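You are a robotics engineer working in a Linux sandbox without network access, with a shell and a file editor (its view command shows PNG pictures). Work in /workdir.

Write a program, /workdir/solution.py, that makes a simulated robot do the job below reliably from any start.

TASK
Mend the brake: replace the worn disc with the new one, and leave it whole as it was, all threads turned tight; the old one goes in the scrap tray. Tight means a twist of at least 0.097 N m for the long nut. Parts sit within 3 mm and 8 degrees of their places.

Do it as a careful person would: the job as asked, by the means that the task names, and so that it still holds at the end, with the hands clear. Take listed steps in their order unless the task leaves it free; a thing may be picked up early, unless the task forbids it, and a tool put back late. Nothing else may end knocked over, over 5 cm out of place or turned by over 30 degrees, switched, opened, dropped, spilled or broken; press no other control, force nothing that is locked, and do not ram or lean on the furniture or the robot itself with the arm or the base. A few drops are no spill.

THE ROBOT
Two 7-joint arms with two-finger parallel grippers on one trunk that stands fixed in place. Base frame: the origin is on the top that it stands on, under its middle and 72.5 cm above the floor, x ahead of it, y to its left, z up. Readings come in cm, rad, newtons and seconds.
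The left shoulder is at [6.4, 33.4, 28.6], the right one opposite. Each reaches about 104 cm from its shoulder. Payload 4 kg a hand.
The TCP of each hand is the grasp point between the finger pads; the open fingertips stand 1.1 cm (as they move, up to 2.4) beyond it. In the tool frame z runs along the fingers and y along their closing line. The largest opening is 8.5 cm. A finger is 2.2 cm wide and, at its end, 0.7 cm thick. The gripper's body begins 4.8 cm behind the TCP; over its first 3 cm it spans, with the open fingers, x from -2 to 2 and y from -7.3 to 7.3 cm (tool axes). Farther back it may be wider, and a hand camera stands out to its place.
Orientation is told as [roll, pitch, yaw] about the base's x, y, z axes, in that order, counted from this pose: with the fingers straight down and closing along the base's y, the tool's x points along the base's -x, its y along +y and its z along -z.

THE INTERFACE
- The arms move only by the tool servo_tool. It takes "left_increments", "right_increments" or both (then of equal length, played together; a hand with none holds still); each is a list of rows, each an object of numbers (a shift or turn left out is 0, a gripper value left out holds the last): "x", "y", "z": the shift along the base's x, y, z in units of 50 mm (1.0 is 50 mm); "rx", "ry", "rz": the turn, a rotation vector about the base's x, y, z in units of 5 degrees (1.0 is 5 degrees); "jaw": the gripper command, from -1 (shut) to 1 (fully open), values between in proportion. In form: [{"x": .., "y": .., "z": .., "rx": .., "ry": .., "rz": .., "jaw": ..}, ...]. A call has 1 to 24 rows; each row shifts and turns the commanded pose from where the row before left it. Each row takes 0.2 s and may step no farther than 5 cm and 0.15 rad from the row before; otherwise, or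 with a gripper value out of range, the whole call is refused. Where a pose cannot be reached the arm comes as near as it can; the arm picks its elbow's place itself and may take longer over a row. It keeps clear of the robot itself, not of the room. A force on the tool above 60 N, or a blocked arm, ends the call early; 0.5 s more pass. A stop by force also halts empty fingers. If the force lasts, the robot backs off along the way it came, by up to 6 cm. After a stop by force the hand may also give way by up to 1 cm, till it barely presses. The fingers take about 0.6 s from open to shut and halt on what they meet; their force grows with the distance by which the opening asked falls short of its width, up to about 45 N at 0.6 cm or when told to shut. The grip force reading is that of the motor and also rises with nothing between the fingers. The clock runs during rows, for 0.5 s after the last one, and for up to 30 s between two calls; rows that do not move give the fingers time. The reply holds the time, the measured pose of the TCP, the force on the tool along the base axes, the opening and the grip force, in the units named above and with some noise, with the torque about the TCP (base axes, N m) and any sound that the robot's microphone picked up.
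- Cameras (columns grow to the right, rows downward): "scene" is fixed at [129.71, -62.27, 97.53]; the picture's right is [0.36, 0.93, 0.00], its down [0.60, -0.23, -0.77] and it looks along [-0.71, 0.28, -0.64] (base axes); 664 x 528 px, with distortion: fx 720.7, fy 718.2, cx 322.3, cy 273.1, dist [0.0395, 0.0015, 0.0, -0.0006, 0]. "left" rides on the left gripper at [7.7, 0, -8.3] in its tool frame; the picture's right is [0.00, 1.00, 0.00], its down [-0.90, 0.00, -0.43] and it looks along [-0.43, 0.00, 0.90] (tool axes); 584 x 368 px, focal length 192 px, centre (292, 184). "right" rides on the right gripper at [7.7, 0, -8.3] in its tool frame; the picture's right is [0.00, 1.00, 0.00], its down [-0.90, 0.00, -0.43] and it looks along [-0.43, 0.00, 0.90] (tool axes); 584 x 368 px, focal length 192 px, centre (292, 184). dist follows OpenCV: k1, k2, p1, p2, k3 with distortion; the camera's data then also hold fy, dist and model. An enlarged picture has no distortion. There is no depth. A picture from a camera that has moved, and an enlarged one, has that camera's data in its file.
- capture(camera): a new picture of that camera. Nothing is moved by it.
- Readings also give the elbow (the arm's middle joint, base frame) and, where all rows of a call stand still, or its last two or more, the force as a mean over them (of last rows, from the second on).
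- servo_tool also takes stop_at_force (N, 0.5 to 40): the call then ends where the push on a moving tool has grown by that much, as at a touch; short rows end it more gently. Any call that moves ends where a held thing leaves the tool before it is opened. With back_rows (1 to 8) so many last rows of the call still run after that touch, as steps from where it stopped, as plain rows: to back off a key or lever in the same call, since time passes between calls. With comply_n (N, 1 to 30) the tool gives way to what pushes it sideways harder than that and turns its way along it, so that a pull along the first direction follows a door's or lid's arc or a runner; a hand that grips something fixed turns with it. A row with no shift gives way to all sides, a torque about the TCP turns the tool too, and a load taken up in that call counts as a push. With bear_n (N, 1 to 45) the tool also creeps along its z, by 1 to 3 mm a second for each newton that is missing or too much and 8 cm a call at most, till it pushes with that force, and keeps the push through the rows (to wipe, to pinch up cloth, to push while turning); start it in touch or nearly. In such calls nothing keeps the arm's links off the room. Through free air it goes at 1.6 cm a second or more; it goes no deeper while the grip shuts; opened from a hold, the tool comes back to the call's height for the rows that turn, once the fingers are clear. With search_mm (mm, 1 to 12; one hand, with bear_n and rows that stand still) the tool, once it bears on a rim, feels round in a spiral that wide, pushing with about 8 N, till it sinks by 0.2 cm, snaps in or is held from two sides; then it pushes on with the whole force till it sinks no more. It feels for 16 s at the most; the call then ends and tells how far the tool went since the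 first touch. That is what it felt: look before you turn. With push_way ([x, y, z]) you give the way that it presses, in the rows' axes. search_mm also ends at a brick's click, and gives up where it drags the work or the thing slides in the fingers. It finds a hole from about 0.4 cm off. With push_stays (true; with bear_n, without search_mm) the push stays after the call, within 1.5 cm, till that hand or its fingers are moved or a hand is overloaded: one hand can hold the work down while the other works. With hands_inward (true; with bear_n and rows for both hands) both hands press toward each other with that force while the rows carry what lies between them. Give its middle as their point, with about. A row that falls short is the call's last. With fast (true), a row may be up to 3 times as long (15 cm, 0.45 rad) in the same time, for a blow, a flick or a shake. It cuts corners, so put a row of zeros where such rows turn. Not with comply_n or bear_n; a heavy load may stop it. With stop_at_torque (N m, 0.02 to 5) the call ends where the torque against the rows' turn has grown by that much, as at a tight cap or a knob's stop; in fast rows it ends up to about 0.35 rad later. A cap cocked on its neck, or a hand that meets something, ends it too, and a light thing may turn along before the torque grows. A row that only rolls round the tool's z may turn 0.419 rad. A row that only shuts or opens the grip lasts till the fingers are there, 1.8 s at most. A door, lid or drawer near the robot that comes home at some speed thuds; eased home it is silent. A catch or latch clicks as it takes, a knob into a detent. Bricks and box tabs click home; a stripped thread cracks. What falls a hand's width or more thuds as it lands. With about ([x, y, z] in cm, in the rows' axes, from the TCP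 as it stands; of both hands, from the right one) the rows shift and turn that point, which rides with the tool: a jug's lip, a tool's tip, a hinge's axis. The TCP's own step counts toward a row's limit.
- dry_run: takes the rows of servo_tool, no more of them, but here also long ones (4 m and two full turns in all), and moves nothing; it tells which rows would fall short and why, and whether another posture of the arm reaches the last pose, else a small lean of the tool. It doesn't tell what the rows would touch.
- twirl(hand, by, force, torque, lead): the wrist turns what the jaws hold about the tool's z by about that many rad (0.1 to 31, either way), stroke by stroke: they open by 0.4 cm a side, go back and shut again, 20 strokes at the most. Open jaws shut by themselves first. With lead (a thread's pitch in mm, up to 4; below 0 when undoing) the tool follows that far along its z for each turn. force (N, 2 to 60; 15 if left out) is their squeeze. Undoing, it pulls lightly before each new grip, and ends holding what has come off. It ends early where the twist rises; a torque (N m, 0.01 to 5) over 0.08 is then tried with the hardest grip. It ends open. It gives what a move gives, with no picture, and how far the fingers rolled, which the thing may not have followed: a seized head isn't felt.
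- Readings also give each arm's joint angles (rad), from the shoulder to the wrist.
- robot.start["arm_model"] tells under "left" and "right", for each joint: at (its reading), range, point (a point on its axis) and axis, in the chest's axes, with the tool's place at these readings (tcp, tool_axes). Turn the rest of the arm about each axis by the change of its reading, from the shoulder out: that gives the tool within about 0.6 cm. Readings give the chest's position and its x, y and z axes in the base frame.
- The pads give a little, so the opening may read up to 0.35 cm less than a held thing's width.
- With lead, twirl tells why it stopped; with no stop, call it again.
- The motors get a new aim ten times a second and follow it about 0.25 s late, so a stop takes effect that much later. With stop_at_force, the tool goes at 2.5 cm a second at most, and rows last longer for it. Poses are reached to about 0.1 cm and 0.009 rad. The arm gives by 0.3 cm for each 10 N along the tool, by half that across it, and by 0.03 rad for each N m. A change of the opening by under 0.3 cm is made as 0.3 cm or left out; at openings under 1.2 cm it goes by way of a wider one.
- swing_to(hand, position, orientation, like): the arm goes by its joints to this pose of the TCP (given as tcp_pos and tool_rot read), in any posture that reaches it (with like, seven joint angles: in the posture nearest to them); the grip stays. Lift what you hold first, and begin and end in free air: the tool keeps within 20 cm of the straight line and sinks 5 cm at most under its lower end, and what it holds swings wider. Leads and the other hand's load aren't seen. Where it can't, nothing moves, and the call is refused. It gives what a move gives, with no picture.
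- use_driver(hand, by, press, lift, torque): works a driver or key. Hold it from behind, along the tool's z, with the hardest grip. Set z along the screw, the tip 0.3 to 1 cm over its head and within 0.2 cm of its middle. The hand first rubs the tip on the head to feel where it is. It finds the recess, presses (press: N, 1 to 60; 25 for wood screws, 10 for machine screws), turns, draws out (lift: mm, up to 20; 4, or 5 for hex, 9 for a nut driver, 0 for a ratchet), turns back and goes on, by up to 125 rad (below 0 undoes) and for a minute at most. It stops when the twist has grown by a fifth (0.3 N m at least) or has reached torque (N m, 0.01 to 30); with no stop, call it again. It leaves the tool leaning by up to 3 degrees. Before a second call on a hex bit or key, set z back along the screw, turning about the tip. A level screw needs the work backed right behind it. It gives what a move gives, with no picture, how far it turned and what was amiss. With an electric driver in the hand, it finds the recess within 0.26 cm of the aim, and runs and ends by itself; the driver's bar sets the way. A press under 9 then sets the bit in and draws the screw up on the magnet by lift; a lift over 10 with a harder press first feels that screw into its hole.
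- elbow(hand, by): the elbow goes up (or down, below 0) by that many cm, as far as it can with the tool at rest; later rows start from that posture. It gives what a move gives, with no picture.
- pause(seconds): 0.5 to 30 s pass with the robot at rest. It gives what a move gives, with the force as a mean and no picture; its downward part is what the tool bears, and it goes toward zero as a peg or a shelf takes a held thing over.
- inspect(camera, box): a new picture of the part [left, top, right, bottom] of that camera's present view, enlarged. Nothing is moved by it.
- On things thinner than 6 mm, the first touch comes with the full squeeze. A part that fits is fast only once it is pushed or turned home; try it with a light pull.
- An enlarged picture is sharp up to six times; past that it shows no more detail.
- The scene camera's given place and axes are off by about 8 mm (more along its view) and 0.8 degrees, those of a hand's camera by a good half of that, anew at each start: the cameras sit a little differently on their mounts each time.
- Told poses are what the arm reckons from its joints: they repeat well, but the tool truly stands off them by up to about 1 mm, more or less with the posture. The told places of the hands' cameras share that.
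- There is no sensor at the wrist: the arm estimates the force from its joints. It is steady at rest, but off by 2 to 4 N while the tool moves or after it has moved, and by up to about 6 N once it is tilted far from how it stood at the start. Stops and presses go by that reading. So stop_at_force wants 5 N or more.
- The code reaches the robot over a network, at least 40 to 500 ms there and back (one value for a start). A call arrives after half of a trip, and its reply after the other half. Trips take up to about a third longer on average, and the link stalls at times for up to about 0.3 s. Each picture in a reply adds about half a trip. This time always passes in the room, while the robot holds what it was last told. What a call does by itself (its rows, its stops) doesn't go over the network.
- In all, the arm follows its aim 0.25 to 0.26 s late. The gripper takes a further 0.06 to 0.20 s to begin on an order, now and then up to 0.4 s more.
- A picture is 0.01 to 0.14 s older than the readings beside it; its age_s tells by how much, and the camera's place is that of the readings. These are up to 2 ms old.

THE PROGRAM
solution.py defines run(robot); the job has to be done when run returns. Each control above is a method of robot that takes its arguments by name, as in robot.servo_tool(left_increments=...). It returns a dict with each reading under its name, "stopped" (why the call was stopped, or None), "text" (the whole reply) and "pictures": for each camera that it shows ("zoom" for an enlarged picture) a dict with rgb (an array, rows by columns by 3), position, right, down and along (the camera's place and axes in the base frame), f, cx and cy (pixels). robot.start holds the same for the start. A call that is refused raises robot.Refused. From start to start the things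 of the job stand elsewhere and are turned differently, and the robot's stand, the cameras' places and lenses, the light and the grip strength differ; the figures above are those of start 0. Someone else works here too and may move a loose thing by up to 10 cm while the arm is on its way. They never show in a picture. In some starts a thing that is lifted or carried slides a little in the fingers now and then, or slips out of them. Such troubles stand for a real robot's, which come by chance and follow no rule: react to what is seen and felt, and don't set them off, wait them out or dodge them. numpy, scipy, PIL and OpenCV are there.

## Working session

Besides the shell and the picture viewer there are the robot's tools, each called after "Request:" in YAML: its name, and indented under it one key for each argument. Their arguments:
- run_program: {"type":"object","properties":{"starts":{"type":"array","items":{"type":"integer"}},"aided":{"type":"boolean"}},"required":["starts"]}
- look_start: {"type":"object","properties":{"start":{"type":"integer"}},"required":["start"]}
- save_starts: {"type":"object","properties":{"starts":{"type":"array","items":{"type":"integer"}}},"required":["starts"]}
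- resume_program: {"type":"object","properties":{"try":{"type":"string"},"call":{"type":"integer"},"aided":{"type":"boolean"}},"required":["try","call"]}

Start 0 reads:
time: 0.0
left_tcp_pos: [45.69, -5.56, 37.99]
left_tool_rot: [0.0, -0.002, 0.002]
left_ft_force: [0.0, 0.0, 0.0]
left_torque: [0.0, 0.0, 0.0]
left_opening: 8.53
left_grip_force: 0.1
left_joint angles: [0.852, 0.62, 0.213, 0.759, -0.126, 1.77, 2.436]
left_elbow: [22.6, 14.89, 62.8]
right_tcp_pos: [41.55, -47.01, 34.56]
right_tool_rot: [0.0, -0.002, 0.0]
right_ft_force: [0.0, 0.0, 0.0]
right_torque: [0.0, 0.0, 0.0]
right_opening: 8.53
right_grip_force: 0.0
right_joint angles: [0.34, 0.209, 0.902, 1.571, -0.166, 1.44, -2.569]
right_elbow: [14.9, -30.72, 69.59]
chest position: [-0.01, -0.03, 28.59]
chest axes: [[1.0, 0.0, 0.0], [0.0, 1.0, 0.0], [0.0, 0.0, 1.0]]
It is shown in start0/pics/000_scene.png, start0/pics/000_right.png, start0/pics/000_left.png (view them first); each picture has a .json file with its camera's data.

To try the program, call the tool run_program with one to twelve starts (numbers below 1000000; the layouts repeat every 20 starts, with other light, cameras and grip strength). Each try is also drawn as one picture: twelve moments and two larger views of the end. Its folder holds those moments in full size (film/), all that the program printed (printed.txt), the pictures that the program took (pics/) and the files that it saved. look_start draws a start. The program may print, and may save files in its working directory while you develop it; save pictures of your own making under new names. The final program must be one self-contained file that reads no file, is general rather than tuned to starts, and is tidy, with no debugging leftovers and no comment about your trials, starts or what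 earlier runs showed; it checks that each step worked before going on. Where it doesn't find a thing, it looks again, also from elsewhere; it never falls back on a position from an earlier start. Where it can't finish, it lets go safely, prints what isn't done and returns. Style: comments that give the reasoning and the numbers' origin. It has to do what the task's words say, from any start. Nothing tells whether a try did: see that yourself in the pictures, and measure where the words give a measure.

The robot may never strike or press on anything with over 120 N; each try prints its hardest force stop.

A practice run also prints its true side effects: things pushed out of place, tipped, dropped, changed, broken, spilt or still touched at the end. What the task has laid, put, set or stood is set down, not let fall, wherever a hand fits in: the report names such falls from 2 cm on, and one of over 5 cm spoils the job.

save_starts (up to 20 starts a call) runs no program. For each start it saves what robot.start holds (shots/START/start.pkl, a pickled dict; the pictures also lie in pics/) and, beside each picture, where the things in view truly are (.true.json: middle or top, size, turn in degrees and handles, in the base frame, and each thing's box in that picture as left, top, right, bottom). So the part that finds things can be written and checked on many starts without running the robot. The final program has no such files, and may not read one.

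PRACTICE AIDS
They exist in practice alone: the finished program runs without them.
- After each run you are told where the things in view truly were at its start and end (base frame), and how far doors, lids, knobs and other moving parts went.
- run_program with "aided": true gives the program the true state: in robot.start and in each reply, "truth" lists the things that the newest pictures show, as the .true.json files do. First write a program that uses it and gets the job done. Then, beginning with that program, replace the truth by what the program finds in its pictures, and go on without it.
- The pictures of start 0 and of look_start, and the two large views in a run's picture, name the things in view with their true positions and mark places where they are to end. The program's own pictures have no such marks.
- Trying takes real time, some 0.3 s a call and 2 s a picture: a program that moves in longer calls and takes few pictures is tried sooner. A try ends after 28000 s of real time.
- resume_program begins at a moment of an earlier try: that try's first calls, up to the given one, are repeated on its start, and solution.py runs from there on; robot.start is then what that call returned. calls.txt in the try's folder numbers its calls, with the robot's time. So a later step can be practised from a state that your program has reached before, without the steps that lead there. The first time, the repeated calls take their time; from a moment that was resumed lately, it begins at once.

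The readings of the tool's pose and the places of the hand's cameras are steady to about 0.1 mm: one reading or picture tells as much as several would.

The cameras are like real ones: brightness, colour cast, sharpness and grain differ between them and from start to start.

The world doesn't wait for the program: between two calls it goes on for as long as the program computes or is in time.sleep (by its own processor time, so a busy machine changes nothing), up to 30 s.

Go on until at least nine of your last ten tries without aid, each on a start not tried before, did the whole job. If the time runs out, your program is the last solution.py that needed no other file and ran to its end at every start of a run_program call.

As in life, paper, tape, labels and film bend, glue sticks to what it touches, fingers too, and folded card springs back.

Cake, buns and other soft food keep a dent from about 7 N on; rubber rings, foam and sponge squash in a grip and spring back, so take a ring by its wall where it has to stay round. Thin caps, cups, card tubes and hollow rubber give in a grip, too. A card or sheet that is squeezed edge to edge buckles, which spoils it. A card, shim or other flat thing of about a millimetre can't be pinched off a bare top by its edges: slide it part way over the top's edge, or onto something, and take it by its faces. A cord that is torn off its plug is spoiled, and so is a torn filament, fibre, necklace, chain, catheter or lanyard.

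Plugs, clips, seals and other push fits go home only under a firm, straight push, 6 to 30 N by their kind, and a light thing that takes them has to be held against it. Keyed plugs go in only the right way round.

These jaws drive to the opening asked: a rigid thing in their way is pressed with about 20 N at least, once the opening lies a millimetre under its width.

```bash
cd /workdir; ls -laR . | head -50; cat start0/pics/*.json; nproc; free -g; python3 -V
```

```text
.:
total 16
drwxr-xr-x  4 agent agent 4096 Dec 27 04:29 .
drwxr-xr-x 22 root  root  4096 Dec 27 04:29 ..
drwxr-xr-x  2 agent agent 4096 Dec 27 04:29 pics
drwxr-xr-x  3 agent agent 4096 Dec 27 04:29 start0

./pics:
total 8
drwxr-xr-x 2 agent agent 4096 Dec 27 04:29 .
drwxr-xr-x 4 agent agent 4096 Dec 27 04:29 ..

./start0:
total 12
drwxr-xr-x 3 agent agent 4096 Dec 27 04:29 .
drwxr-xr-x 4 agent agent 4096 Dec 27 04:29 ..
drwxr-xr-x 2 agent agent 4096 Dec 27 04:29 pics

./start0/pics:
total 1072
drwxr-xr-x 2 agent agent   4096 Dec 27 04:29 .
drwxr-xr-x 3 agent agent   4096 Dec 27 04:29 ..
-rw-r--r-- 1 agent agent    193 Jan  1  1970 000_left.json
-rw-r--r-- 1 agent agent 325464 Jan  1  1970 000_left.png
-rw-r--r-- 1 agent agent    194 Jan  1  1970 000_right.json
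-rw-r--r-- 1 agent agent 260926 Jan  1  1970 000_right.png
-rw-r--r-- 1 agent agent    271 Jan  1  1970 000_scene.json
-rw-r--r-- 1 agent agent 483612 Jan  1  1970 000_scene.png
{"position": [38.02, -5.53, 46.35], "right": [-0.0027, 1.0, -0.0009], "down": [0.9023, 0.0028, 0.4313], "along": [0.4313, 0.0004, -0.9023], "f": 192.4, "cx": 292.0, "cy": 184.0, "age_s": 0.031}{"position": [33.89, -46.93, 42.82], "right": [-0.0002, 1.0, -0.0012], "down": [0.9021, 0.0007, 0.4314], "along": [0.4314, -0.001, -0.9021], "f": 192.4, "cx": 292.0, "cy": 184.0, "age_s": 0.047}{"position": [129.71, -62.27, 97.53], "right": [0.3647, 0.9311, 0.0], "down": [0.5994, -0.2348, -0.7652], "along": [-0.7125, 0.2791, -0.6438], "f": 720.7, "cx": 322.3, "cy": 273.1, "fy": 718.2, "dist": [0.0395, 0.0015, 0.0, -0.0006, 0], "model": "radial", "age_s": 0.089}2
               total        used        free      shared  buff/cache   available
Mem:               3           0           3           0           0           3
Swap:              0           0           0
Python 3.13.15
```

View /workdir/start0/pics/000_scene.png

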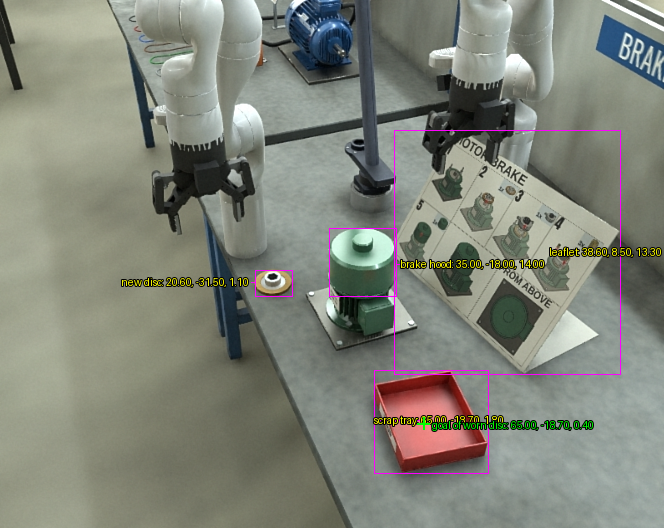

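View /workdir/start0/pics/000_right.png

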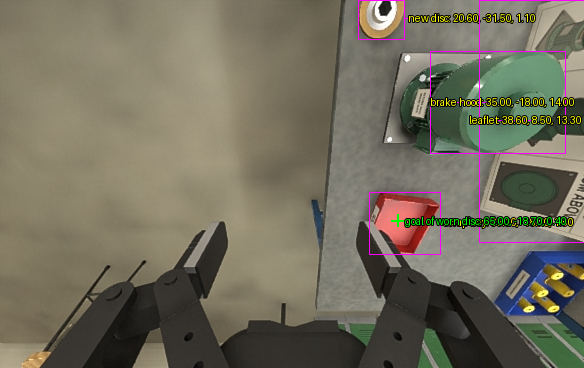

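View /workdir/start0/pics/000_left.png

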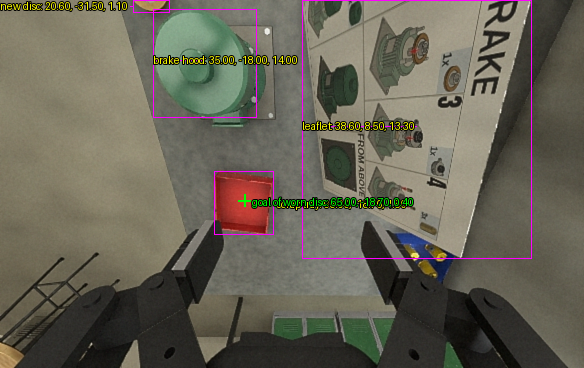

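Request:
save_starts:
  starts: [0,1,2,3,4,5,6,7,8,9,10,11,12,13,14,15,16,17,18,19]

```text
shots/0: start.pkl, pics/000_scene.true.json, pics/000_right.true.json, pics/000_left.true.json
shots/1: start.pkl, pics/000_scene.true.json, pics/000_right.true.json, pics/000_left.true.json
shots/2: start.pkl, pics/000_scene.true.json, pics/000_right.true.json, pics/000_left.true.json
shots/3: start.pkl, pics/000_scene.true.json, pics/000_right.true.json, pics/000_left.true.json
shots/4: start.pkl, pics/000_scene.true.json, pics/000_right.true.json, pics/000_left.true.json
shots/5: start.pkl, pics/000_scene.true.json, pics/000_right.true.json, pics/000_left.true.json
shots/6: start.pkl, pics/000_scene.true.json, pics/000_right.true.json, pics/000_left.true.json
shots/7: start.pkl, pics/000_scene.true.json, pics/000_right.true.json, pics/000_left.true.json
shots/8: start.pkl, pics/000_scene.true.json, pics/000_right.true.json, pics/000_left.true.json
shots/9: start.pkl, pics/000_scene.true.json, pics/000_right.true.json, pics/000_left.true.json
shots/10: start.pkl, pics/000_scene.true.json, pics/000_right.true.json, pics/000_left.true.json
shots/11: start.pkl, pics/000_scene.true.json, pics/000_right.true.json, pics/000_left.true.json
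shots/12: start.pkl, pics/000_scene.true.json, pics/000_right.true.json, pics/000_left.true.json
shots/13: start.pkl, pics/000_scene.true.json, pics/000_right.true.json, pics/000_left.true.json
shots/14: start.pkl, pics/000_scene.true.json, pics/000_right.true.json, pics/000_left.true.json
shots/15: start.pkl, pics/000_scene.true.json, pics/000_right.true.json, pics/000_left.true.json
shots/16: start.pkl, pics/000_scene.true.json, pics/000_right.true.json, pics/000_left.true.json
shots/17: start.pkl, pics/000_scene.true.json, pics/000_right.true.json, pics/000_left.true.json
shots/18: start.pkl, pics/000_scene.true.json, pics/000_right.true.json, pics/000_left.true.json
shots/19: start.pkl, pics/000_scene.true.json, pics/000_right.true.json, pics/000_left.true.json
```

```bash
cd /workdir; ls -R shots | head -30; cat shots/0/pics/*scene*.true.json
```

```text
shots:
0
1
10
11
12
13
14
15
16
17
18
19
2
3
4
5
6
7
8
9

shots/0:
pics
start.pkl

shots/0/pics:
000_left.json
000_left.png
000_left.true.json
{"time_s": 0.0, "things": [{"name": "new disc", "centre": [20.6, -31.5, 1.1], "size": [7.6, 7.6, 2.1], "yaw": -94.0, "tilt": 0, "foot_top_z": [0.0, 2.1], "box": [255, 270, 292, 296]}, {"name": "brake hood", "centre": [35.0, -18.0, 14.0], "size": [12.5, 12.5, 8.6], "yaw": 0.0, "tilt": 0, "foot_top_z": [9.7, 18.3], "box": [329, 228, 396, 296]}, {"name": "scrap tray", "top": [65.0, -18.7, 0.4], "size": [14.8, 12.8], "yaw": -8.0}, {"name": "leaflet", "centre": [38.6, 8.5, 13.3], "size": [42.0, 19.3, 26.5], "yaw": 10.0, "tilt": 0, "foot_top_z": [0.0, 26.5], "box": [394, 130, 620, 374]}, {"name": "scrap tray", "centre": [65.0, -18.7, 1.8], "size": [16.0, 14.0, 3.5], "yaw": -8.0, "tilt": 0, "foot_top_z": [0.0, 3.5], "box": [374, 370, 488, 473]}]}
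```

```bash
cd /workdir; cat > summ.py <<'E'
import json,pickle,glob,numpy as np
from PIL import Image
for s in range(20):
    st=pickle.load(open(f'shots/{s}/start.pkl','rb'))
    print('==',s, st['left_tcp_pos'],st['right_tcp_pos'],st['left_tool_rot'],st['right_tool_rot'], st.get('chest position'), st['pictures']['scene']['position'], st['pictures']['scene']['rgb'].shape)
    seen={}
    for c in ('scene','left','right'):
        for t in json.load(open(f'shots/{s}/pics/000_{c}.true.json'))['things']:
            k=t['name']+('T' if 'top' in t else '')
            if k not in seen:
                seen[k]=1
                print('   ',c,k,t.get('centre',t.get('top')),t['size'],t['yaw'],t.get('foot_top_z'))
print(st.keys())
print(st['arm_model'])
print(st['text'])
for k in range(4):
    W=Image.new('RGB',(664*3,528*2))
    for i in range(5):
        W.paste(Image.open(f'shots/{k*5+i}/pics/000_scene.png'),((i%3)*664,(i//3)*528))
    W.save(f'pics/sheet{k}.png')
E
python3 summ.py
```

```text
== 0 [45.69, -5.56, 37.99] [41.55, -47.01, 34.56] [0.0, -0.002, 0.002] [0.0, -0.002, 0.0] [-0.01, -0.03, 28.59] [129.71 -62.27  97.53] (528, 664, 3)
    scene new disc [20.6, -31.5, 1.1] [7.6, 7.6, 2.1] -94.0 [0.0, 2.1]
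    scene brake hood [35.0, -18.0, 14.0] [12.5, 12.5, 8.6] 0.0 [9.7, 18.3]
    scene scrap trayT [65.0, -18.7, 0.4] [14.8, 12.8] -8.0 None
    scene leaflet [38.6, 8.5, 13.3] [42.0, 19.3, 26.5] 10.0 [0.0, 26.5]
    scene scrap tray [65.0, -18.7, 1.8] [16.0, 14.0, 3.5] -8.0 [0.0, 3.5]
== 1 [45.75, 4.27, 43.18] [36.82, -27.58, 38.13] [-0.005, 0.002, -0.002] [0.0, -0.004, -0.002] [-0.02, 0.01, 28.57] [113.25 -71.82  68.46] (528, 664, 3)
    scene new disc [31.2, -17.4, 1.1] [7.6, 7.6, 2.1] 9.0 [0.0, 2.1]
    scene brake hood [55.0, -18.0, 14.0] [12.5, 12.5, 8.6] 0.0 [9.7, 18.3]
    scene scrap trayT [85.7, -13.1, 0.4] [14.8, 12.8] -14.0 None
    scene leaflet [48.1, 11.7, 13.3] [42.0, 19.3, 26.5] -14.0 [0.0, 26.5]
== 2 [54.3, -1.91, 34.18] [33.64, -31.32, 41.56] [0.0, 0.0, 0.0] [0.0, 0.0, 0.0] [-0.01, 0.0, 28.57] [111.24 -43.32  79.08] (528, 664, 3)
    scene new disc [29.6, -9.5, 1.1] [7.6, 7.6, 2.1] 143.0 [0.0, 2.1]
    scene brake hood [45.0, -18.0, 14.0] [12.5, 12.5, 8.6] 0.0 [9.7, 18.3]
    scene scrap trayT [73.1, -24.3, 0.4] [14.8, 12.8] -11.0 None
    scene leaflet [34.3, 11.9, 13.3] [42.0, 19.3, 26.5] 12.0 [0.0, 26.5]
    scene scrap tray [73.1, -24.3, 1.8] [16.0, 14.0, 3.5] -11.0 [0.0, 3.5]
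== 3 [45.94, -2.26, 37.67] [36.12, -40.59, 43.16] [-0.002, 0.0, 0.002] [0.0, 0.0, -0.002] [0.01, -0.01, 28.59] [ 83.75 -62.5   88.38] (528, 664, 3)
    scene new disc [25.8, -24.3, 1.1] [7.6, 7.6, 2.1] -57.0 [0.0, 2.1]
    scene brake hood [45.0, -18.0, 14.0] [12.5, 12.5, 8.6] 0.0 [9.7, 18.3]
    scene scrap trayT [63.5, -13.6, 0.4] [14.8, 12.8] 4.0 None
    scene leaflet [27.9, 12.9, 13.3] [42.0, 19.3, 26.5] 0.0 [0.0, 26.5]
    scene scrap tray [63.5, -13.6, 1.8] [16.0, 14.0, 3.5] 4.0 [0.0, 3.5]
== 4 [45.91, 2.88, 40.32] [33.89, -31.03, 40.55] [0.0, 0.0, 0.0] [0.0, 0.0, 0.0] [0.01, -0.01, 28.58] [133.87 -31.93 112.51] (528, 664, 3)
    scene new disc [17.5, -21.5, 1.1] [7.6, 7.6, 2.1] 166.0 [0.0, 2.1]
    scene brake hood [45.0, -18.0, 14.0] [12.5, 12.5, 8.6] 0.0 [9.7, 18.3]
    scene scrap trayT [78.0, -17.5, 0.4] [14.8, 12.8] -18.0 None
    scene leaflet [32.4, 10.2, 13.3] [42.0, 19.3, 26.5] 17.0 [0.0, 26.5]
== 5 [53.77, 8.07, 33.14] [32.73, -32.26, 40.53] [0.0, 0.0, 0.0] [0.0, 0.0, 0.0] [-0.0, -0.0, 28.58] [128.25 -52.76  69.55] (528, 664, 3)
    scene new disc [34.4, -28.5, 1.1] [7.6, 7.6, 2.1] 52.0 [0.0, 2.1]
    scene brake hood [55.0, -18.0, 14.0] [12.5, 12.5, 8.6] 0.0 [9.7, 18.3]
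    scene scrap trayT [88.9, -16.1, 0.4] [14.8, 12.8] 7.0 None
    scene leaflet [60.1, 17.5, 13.3] [42.0, 19.3, 26.5] 12.0 [0.0, 26.5]
== 6 [45.9, -3.44, 37.91] [40.81, -55.77, 38.49] [-0.002, -0.002, 0.0] [0.0, 0.0, 0.002] [0.0, -0.01, 28.59] [103.86 -39.93  73.76] (528, 664, 3)
    scene new disc [15.7, -22.7, 1.1] [7.6, 7.6, 2.1] 153.0 [0.0, 2.1]
    scene brake hood [35.0, -18.0, 14.0] [12.5, 12.5, 8.6] 0.0 [9.7, 18.3]
    scene scrap trayT [62.7, -23.3, 0.4] [14.8, 12.8] 4.0 None
    scene leaflet [35.4, 8.7, 13.3] [42.0, 19.3, 26.5] 18.0 [0.0, 26.5]
== 7 [45.26, -7.73, 33.16] [43.86, -55.01, 35.84] [-0.002, 0.0, 0.0] [-0.002, 0.0, 0.002] [-0.01, -0.01, 28.57] [121.9  -96.81  92.64] (528, 664, 3)
    scene new disc [32.5, -32.4, 1.1] [7.6, 7.6, 2.1] -42.0 [0.0, 2.1]
    scene brake hood [35.0, -18.0, 14.0] [12.5, 12.5, 8.6] 0.0 [9.7, 18.3]
    scene scrap trayT [67.4, -28.3, 0.4] [14.8, 12.8] 4.0 None
    scene leaflet [30.7, 5.5, 13.3] [42.0, 19.3, 26.5] -11.0 [0.0, 26.5]
    scene scrap tray [67.4, -28.3, 1.8] [16.0, 14.0, 3.5] 4.0 [0.0, 3.5]
== 8 [45.83, -4.11, 35.98] [45.7, -41.49, 35.22] [-0.002, 0.0, 0.0] [-0.002, 0.0, 0.0] [0.01, -0.01, 28.58] [132.47 -74.96 100.32] (528, 664, 3)
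    scene new disc [22.0, -29.5, 1.1] [7.6, 7.6, 2.1] 73.0 [0.0, 2.1]
    scene brake hood [45.0, -18.0, 14.0] [12.5, 12.5, 8.6] 0.0 [9.7, 18.3]
    scene scrap trayT [72.0, -16.4, 0.4] [14.8, 12.8] 12.0 None
    scene leaflet [41.6, 4.9, 13.3] [42.0, 19.3, 26.5] -3.0 [0.0, 26.5]
== 9 [45.74, 4.31, 41.17] [33.6, -31.28, 40.82] [-0.004, 0.002, 0.0] [0.001, 0.0, 0.0] [-0.01, 0.01, 28.6] [151.23 -40.55  96.36] (528, 664, 3)
    scene new disc [24.0, -14.0, 1.1] [7.6, 7.6, 2.1] -177.0 [0.0, 2.1]
    scene brake hood [55.0, -18.0, 14.0] [12.5, 12.5, 8.6] 0.0 [9.7, 18.3]
    scene scrap trayT [83.0, -20.4, 0.4] [14.8, 12.8] 38.0 None
    scene leaflet [38.8, 16.0, 13.3] [42.0, 19.3, 26.5] 11.0 [0.0, 26.5]
== 10 [45.87, 2.66, 40.72] [31.65, -20.35, 41.22] [0.0, 0.001, -0.002] [0.002, -0.002, 0.0] [0.01, -0.01, 28.57] [  8.27 -71.26  76.15] (528, 664, 3)
    scene new disc [35.1, -12.0, 1.1] [7.6, 7.6, 2.1] 48.0 [0.0, 2.1]
    scene brake hood [55.0, -18.0, 14.0] [12.5, 12.5, 8.6] 0.0 [9.7, 18.3]
    scene scrap trayT [83.8, -12.1, 0.4] [14.8, 12.8] 1.0 None
    scene leaflet [36.4, 9.7, 13.3] [42.0, 19.3, 26.5] 5.0 [0.0, 26.5]
== 11 [37.05, -6.4, 41.65] [40.39, -50.1, 34.26] [0.0, 0.0, 0.0] [0.0, -0.003, 0.0] [-0.01, 0.01, 28.57] [77.92 69.23 89.67] (528, 664, 3)
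    scene new disc [23.2, -34.0, 1.1] [7.6, 7.6, 2.1] -131.0 [0.0, 2.1]
    scene brake hood [13.0, -15.0, 14.0] [12.5, 12.5, 8.6] 90.0 [9.7, 18.3]
    scene scrap trayT [16.6, 12.6, 0.4] [14.8, 12.8] 96.0 None
== 12 [54.32, 0.46, 34.26] [44.13, -42.37, 39.1] [0.0, 0.0, 0.0] [0.0, 0.0, 0.0] [-0.02, 0.01, 28.58] [ 32.9  -60.35 142.22] (528, 664, 3)
    scene new disc [24.1, -27.0, 1.1] [7.6, 7.6, 2.1] -45.0 [0.0, 2.1]
    scene brake hood [45.0, -18.0, 14.0] [12.5, 12.5, 8.6] 0.0 [9.7, 18.3]
    scene scrap trayT [74.5, -12.0, 0.4] [14.8, 12.8] -7.0 None
    scene leaflet [33.7, 13.0, 13.3] [42.0, 19.3, 26.5] -16.0 [0.0, 26.5]
    scene scrap tray [74.5, -12.0, 1.8] [16.0, 14.0, 3.5] -7.0 [0.0, 3.5]
== 13 [45.66, 5.44, 40.4] [42.91, -43.44, 36.86] [-0.002, 0.0, 0.0] [0.0, -0.002, 0.0] [-0.0, -0.02, 28.59] [ 92.97 -65.88  89.2 ] (528, 664, 3)
    scene new disc [30.6, -28.1, 1.1] [7.6, 7.6, 2.1] -124.0 [0.0, 2.1]
    scene brake hood [55.0, -18.0, 14.0] [12.5, 12.5, 8.6] 0.0 [9.7, 18.3]
    scene scrap trayT [79.1, -23.8, 0.4] [14.8, 12.8] 7.0 None
    scene leaflet [47.9, 15.7, 13.3] [42.0, 19.3, 26.5] -16.0 [0.0, 26.5]
== 14 [54.23, 3.25, 34.52] [32.7, -32.31, 41.88] [0.0, 0.0, 0.0] [0.0, 0.0, -0.002] [-0.01, -0.02, 28.58] [-11.35 -38.86  83.88] (528, 664, 3)
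    scene new disc [20.1, -22.4, 1.1] [7.6, 7.6, 2.1] 164.0 [0.0, 2.1]
    scene brake hood [45.0, -18.0, 14.0] [12.5, 12.5, 8.6] 0.0 [9.7, 18.3]
    scene scrap trayT [65.4, -25.8, 0.4] [14.8, 12.8] -18.0 None
    scene leaflet [29.7, 4.6, 13.3] [42.0, 19.3, 26.5] -4.0 [0.0, 26.5]
== 15 [54.24, -3.55, 30.89] [47.83, -50.27, 34.24] [0.0, 0.0, 0.0] [0.0, -0.002, -0.002] [0.0, -0.0, 28.58] [ 40.62   1.18 110.32] (528, 664, 3)
    scene new disc [25.9, -40.4, 1.1] [7.6, 7.6, 2.1] -98.0 [0.0, 2.1]
    scene brake hood [18.0, -15.0, 14.0] [12.5, 12.5, 8.6] 90.0 [9.7, 18.3]
    scene scrap trayT [19.3, 16.4, 0.4] [14.8, 12.8] 113.0 None
== 16 [54.33, 0.16, 33.17] [35.56, -29.14, 35.59] [0.0, 0.0, -0.002] [0.0, -0.002, -0.002] [0.01, 0.02, 28.57] [115.49 -34.63  76.77] (528, 664, 3)
    scene new disc [37.9, -24.7, 1.1] [7.6, 7.6, 2.1] 171.0 [0.0, 2.1]
    scene brake hood [55.0, -18.0, 14.0] [12.5, 12.5, 8.6] 0.0 [9.7, 18.3]
    scene scrap trayT [77.0, -20.9, 0.4] [14.8, 12.8] 9.0 None
    scene leaflet [55.0, 10.0, 13.3] [42.0, 19.3, 26.5] 19.0 [0.0, 26.5]
    scene scrap tray [77.0, -20.9, 1.8] [16.0, 14.0, 3.5] 9.0 [0.0, 3.5]
== 17 [49.65, 47.23, 33.98] [37.59, -0.54, 34.77] [0.002, 0.0, -0.002] [0.0, 0.0, 0.0] [-0.0, -0.0, 28.58] [ 43.15  23.15 110.44] (528, 664, 3)
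    scene new disc [27.0, -11.0, 1.1] [7.6, 7.6, 2.1] 166.0 [0.0, 2.1]
    scene brake hood [18.0, 5.0, 14.0] [12.5, 12.5, 8.6] 90.0 [9.7, 18.3]
    scene scrap trayT [22.0, 24.3, 0.4] [14.8, 12.8] 91.0 None
    scene scrap tray [22.0, 24.3, 1.8] [16.0, 14.0, 3.5] 91.0 [0.0, 3.5]
== 18 [45.98, 0.4, 42.94] [35.59, -29.09, 34.04] [-0.002, 0.0, -0.002] [-0.002, 0.002, -0.002] [-0.02, 0.01, 28.58] [128.4  -35.15  76.59] (528, 664, 3)
    scene new disc [34.7, -20.5, 1.1] [7.6, 7.6, 2.1] 36.0 [0.0, 2.1]
    scene brake hood [55.0, -18.0, 14.0] [12.5, 12.5, 8.6] 0.0 [9.7, 18.3]
    scene scrap trayT [84.7, -15.7, 0.4] [14.8, 12.8] 36.0 None
    scene leaflet [48.2, 7.2, 13.3] [42.0, 19.3, 26.5] 8.0 [0.0, 26.5]
== 19 [53.77, 7.62, 35.0] [42.11, -46.47, 40.63] [0.0, 0.0, 0.0] [-0.002, -0.002, 0.0] [0.01, -0.01, 28.58] [178.22 -60.97 114.24] (528, 664, 3)
    scene new disc [22.9, -21.8, 1.1] [7.6, 7.6, 2.1] 56.0 [0.0, 2.1]
    scene brake hood [45.0, -18.0, 14.0] [12.5, 12.5, 8.6] 0.0 [9.7, 18.3]
    scene scrap trayT [77.0, -11.6, 0.4] [14.8, 12.8] -5.0 None
    scene leaflet [35.3, 7.6, 13.3] [42.0, 19.3, 26.5] 19.0 [0.0, 26.5]
dict_keys(['stopped', 'text', 'time', 'left_tcp_pos', 'left_tool_rot', 'left_ft_force', 'left_torque', 'left_opening', 'left_grip_force', 'left_joint angles', 'left_elbow', 'right_tcp_pos', 'right_tool_rot', 'right_ft_force', 'right_torque', 'right_opening', 'right_grip_force', 'right_joint angles', 'right_elbow', 'chest position', 'chest axes', 'pictures', 'arm_model'])
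{'left': {'at': [0.32515, 0.59655, -0.3536, 0.92834, 0.19618, 1.6441, 2.53439], 'range': [[-3.05433, 3.05433], [-2.19911, 2.19911], [-3.05433, 3.05433], [0.03491, 2.53073], [-3.05433, 3.05433], [-2.04204, 2.04204], [-3.05433, 3.05433]], 'point': [[6.0, 33.0, -12.83], [6.17, 33.51, 0.0], [17.58, 30.34, 17.41], [28.41, 26.05, 34.93], [45.12, 13.69, 36.59], [53.79, 7.65, 37.37], [53.79, 7.63, 20.63]], 'axis': [[0.0, 0.0, -1.0], [0.3194, 0.9476, 0.0], [0.5324, -0.1795, 0.8272], [0.5711, 0.7975, -0.1946], [0.8192, -0.5687, 0.0737], [0.5703, 0.8214, -0.0001], [0.0002, -0.0003, -1.0]], 'slides': [False, False, False, False, False, False, False], 'tcp': [53.79, 7.63, 6.42], 'tool_axes': [[-1.0, -0.0004, -0.0002], [-0.0004, 1.0, -0.0003], [0.0002, -0.0003, -1.0]]}, 'right': {'at': [0.4386, 0.2351, 1.06133, 1.37881, -0.20455, 1.64305, -2.54713], 'range': [[-3.05433, 3.05433], [-2.19911, 2.19911], [-3.05433, 3.05433], [0.03491, 2.53073], [-3.05433, 3.05433], [-2.04204, 2.04204], [-3.05433, 3.05433]], 'point': [[6.0, -33.0, -12.83], [6.23, -33.49, 0.0], [10.94, -31.98, 20.46], [15.73, -29.39, 40.79], [33.3, -40.53, 42.21], [42.06, -46.44, 42.99], [42.09, -46.46, 26.24]], 'axis': [[0.0, 0.0, 1.0], [-0.4247, 0.9053, 0.0], [-0.2109, -0.099, -0.9725], [0.5614, 0.8021, -0.2034], [-0.8257, 0.5592, -0.074], [0.5608, 0.828, -0.0008], [-0.0011, 0.0017, 1.0]], 'slides': [False, False, False, False, False, False, False], 'tcp': [42.1, -46.48, 12.04], 'tool_axes': [[-1.0, 0.0009, -0.0011], [0.0009, 1.0, -0.0017], [0.0011, -0.0017, -1.0]]}}
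time: 0.0
left_tcp_pos: [53.77, 7.62, 35.0]
left_tool_rot: [0.0, 0.0, 0.0]
left_ft_force: [0.0, 0.0, 0.0]
left_torque: [0.0, 0.0, 0.0]
left_opening: 8.51
left_grip_force: 0.1
left_joint angles: [0.325, 0.597, -0.354, 0.929, 0.195, 1.644, 2.534]
left_elbow: [28.41, 26.1, 63.5]
right_tcp_pos: [42.11, -46.47, 40.63]
right_tool_rot: [-0.002, -0.002, 0.0]
right_ft_force: [0.0, 0.0, 0.0]
right_torque: [0.0, 0.0, 0.0]
right_opening: 8.51
right_grip_force: 0.1
right_joint angles: [0.438, 0.236, 1.061, 1.379, -0.204, 1.642, -2.546]
right_elbow: [15.7, -29.39, 69.39]
chest position: [0.01, -0.01, 28.58]
chest axes: [[1.0, 0.0, 0.0], [0.0, 1.0, 0.0], [0.0, 0.0, 1.0]]
```

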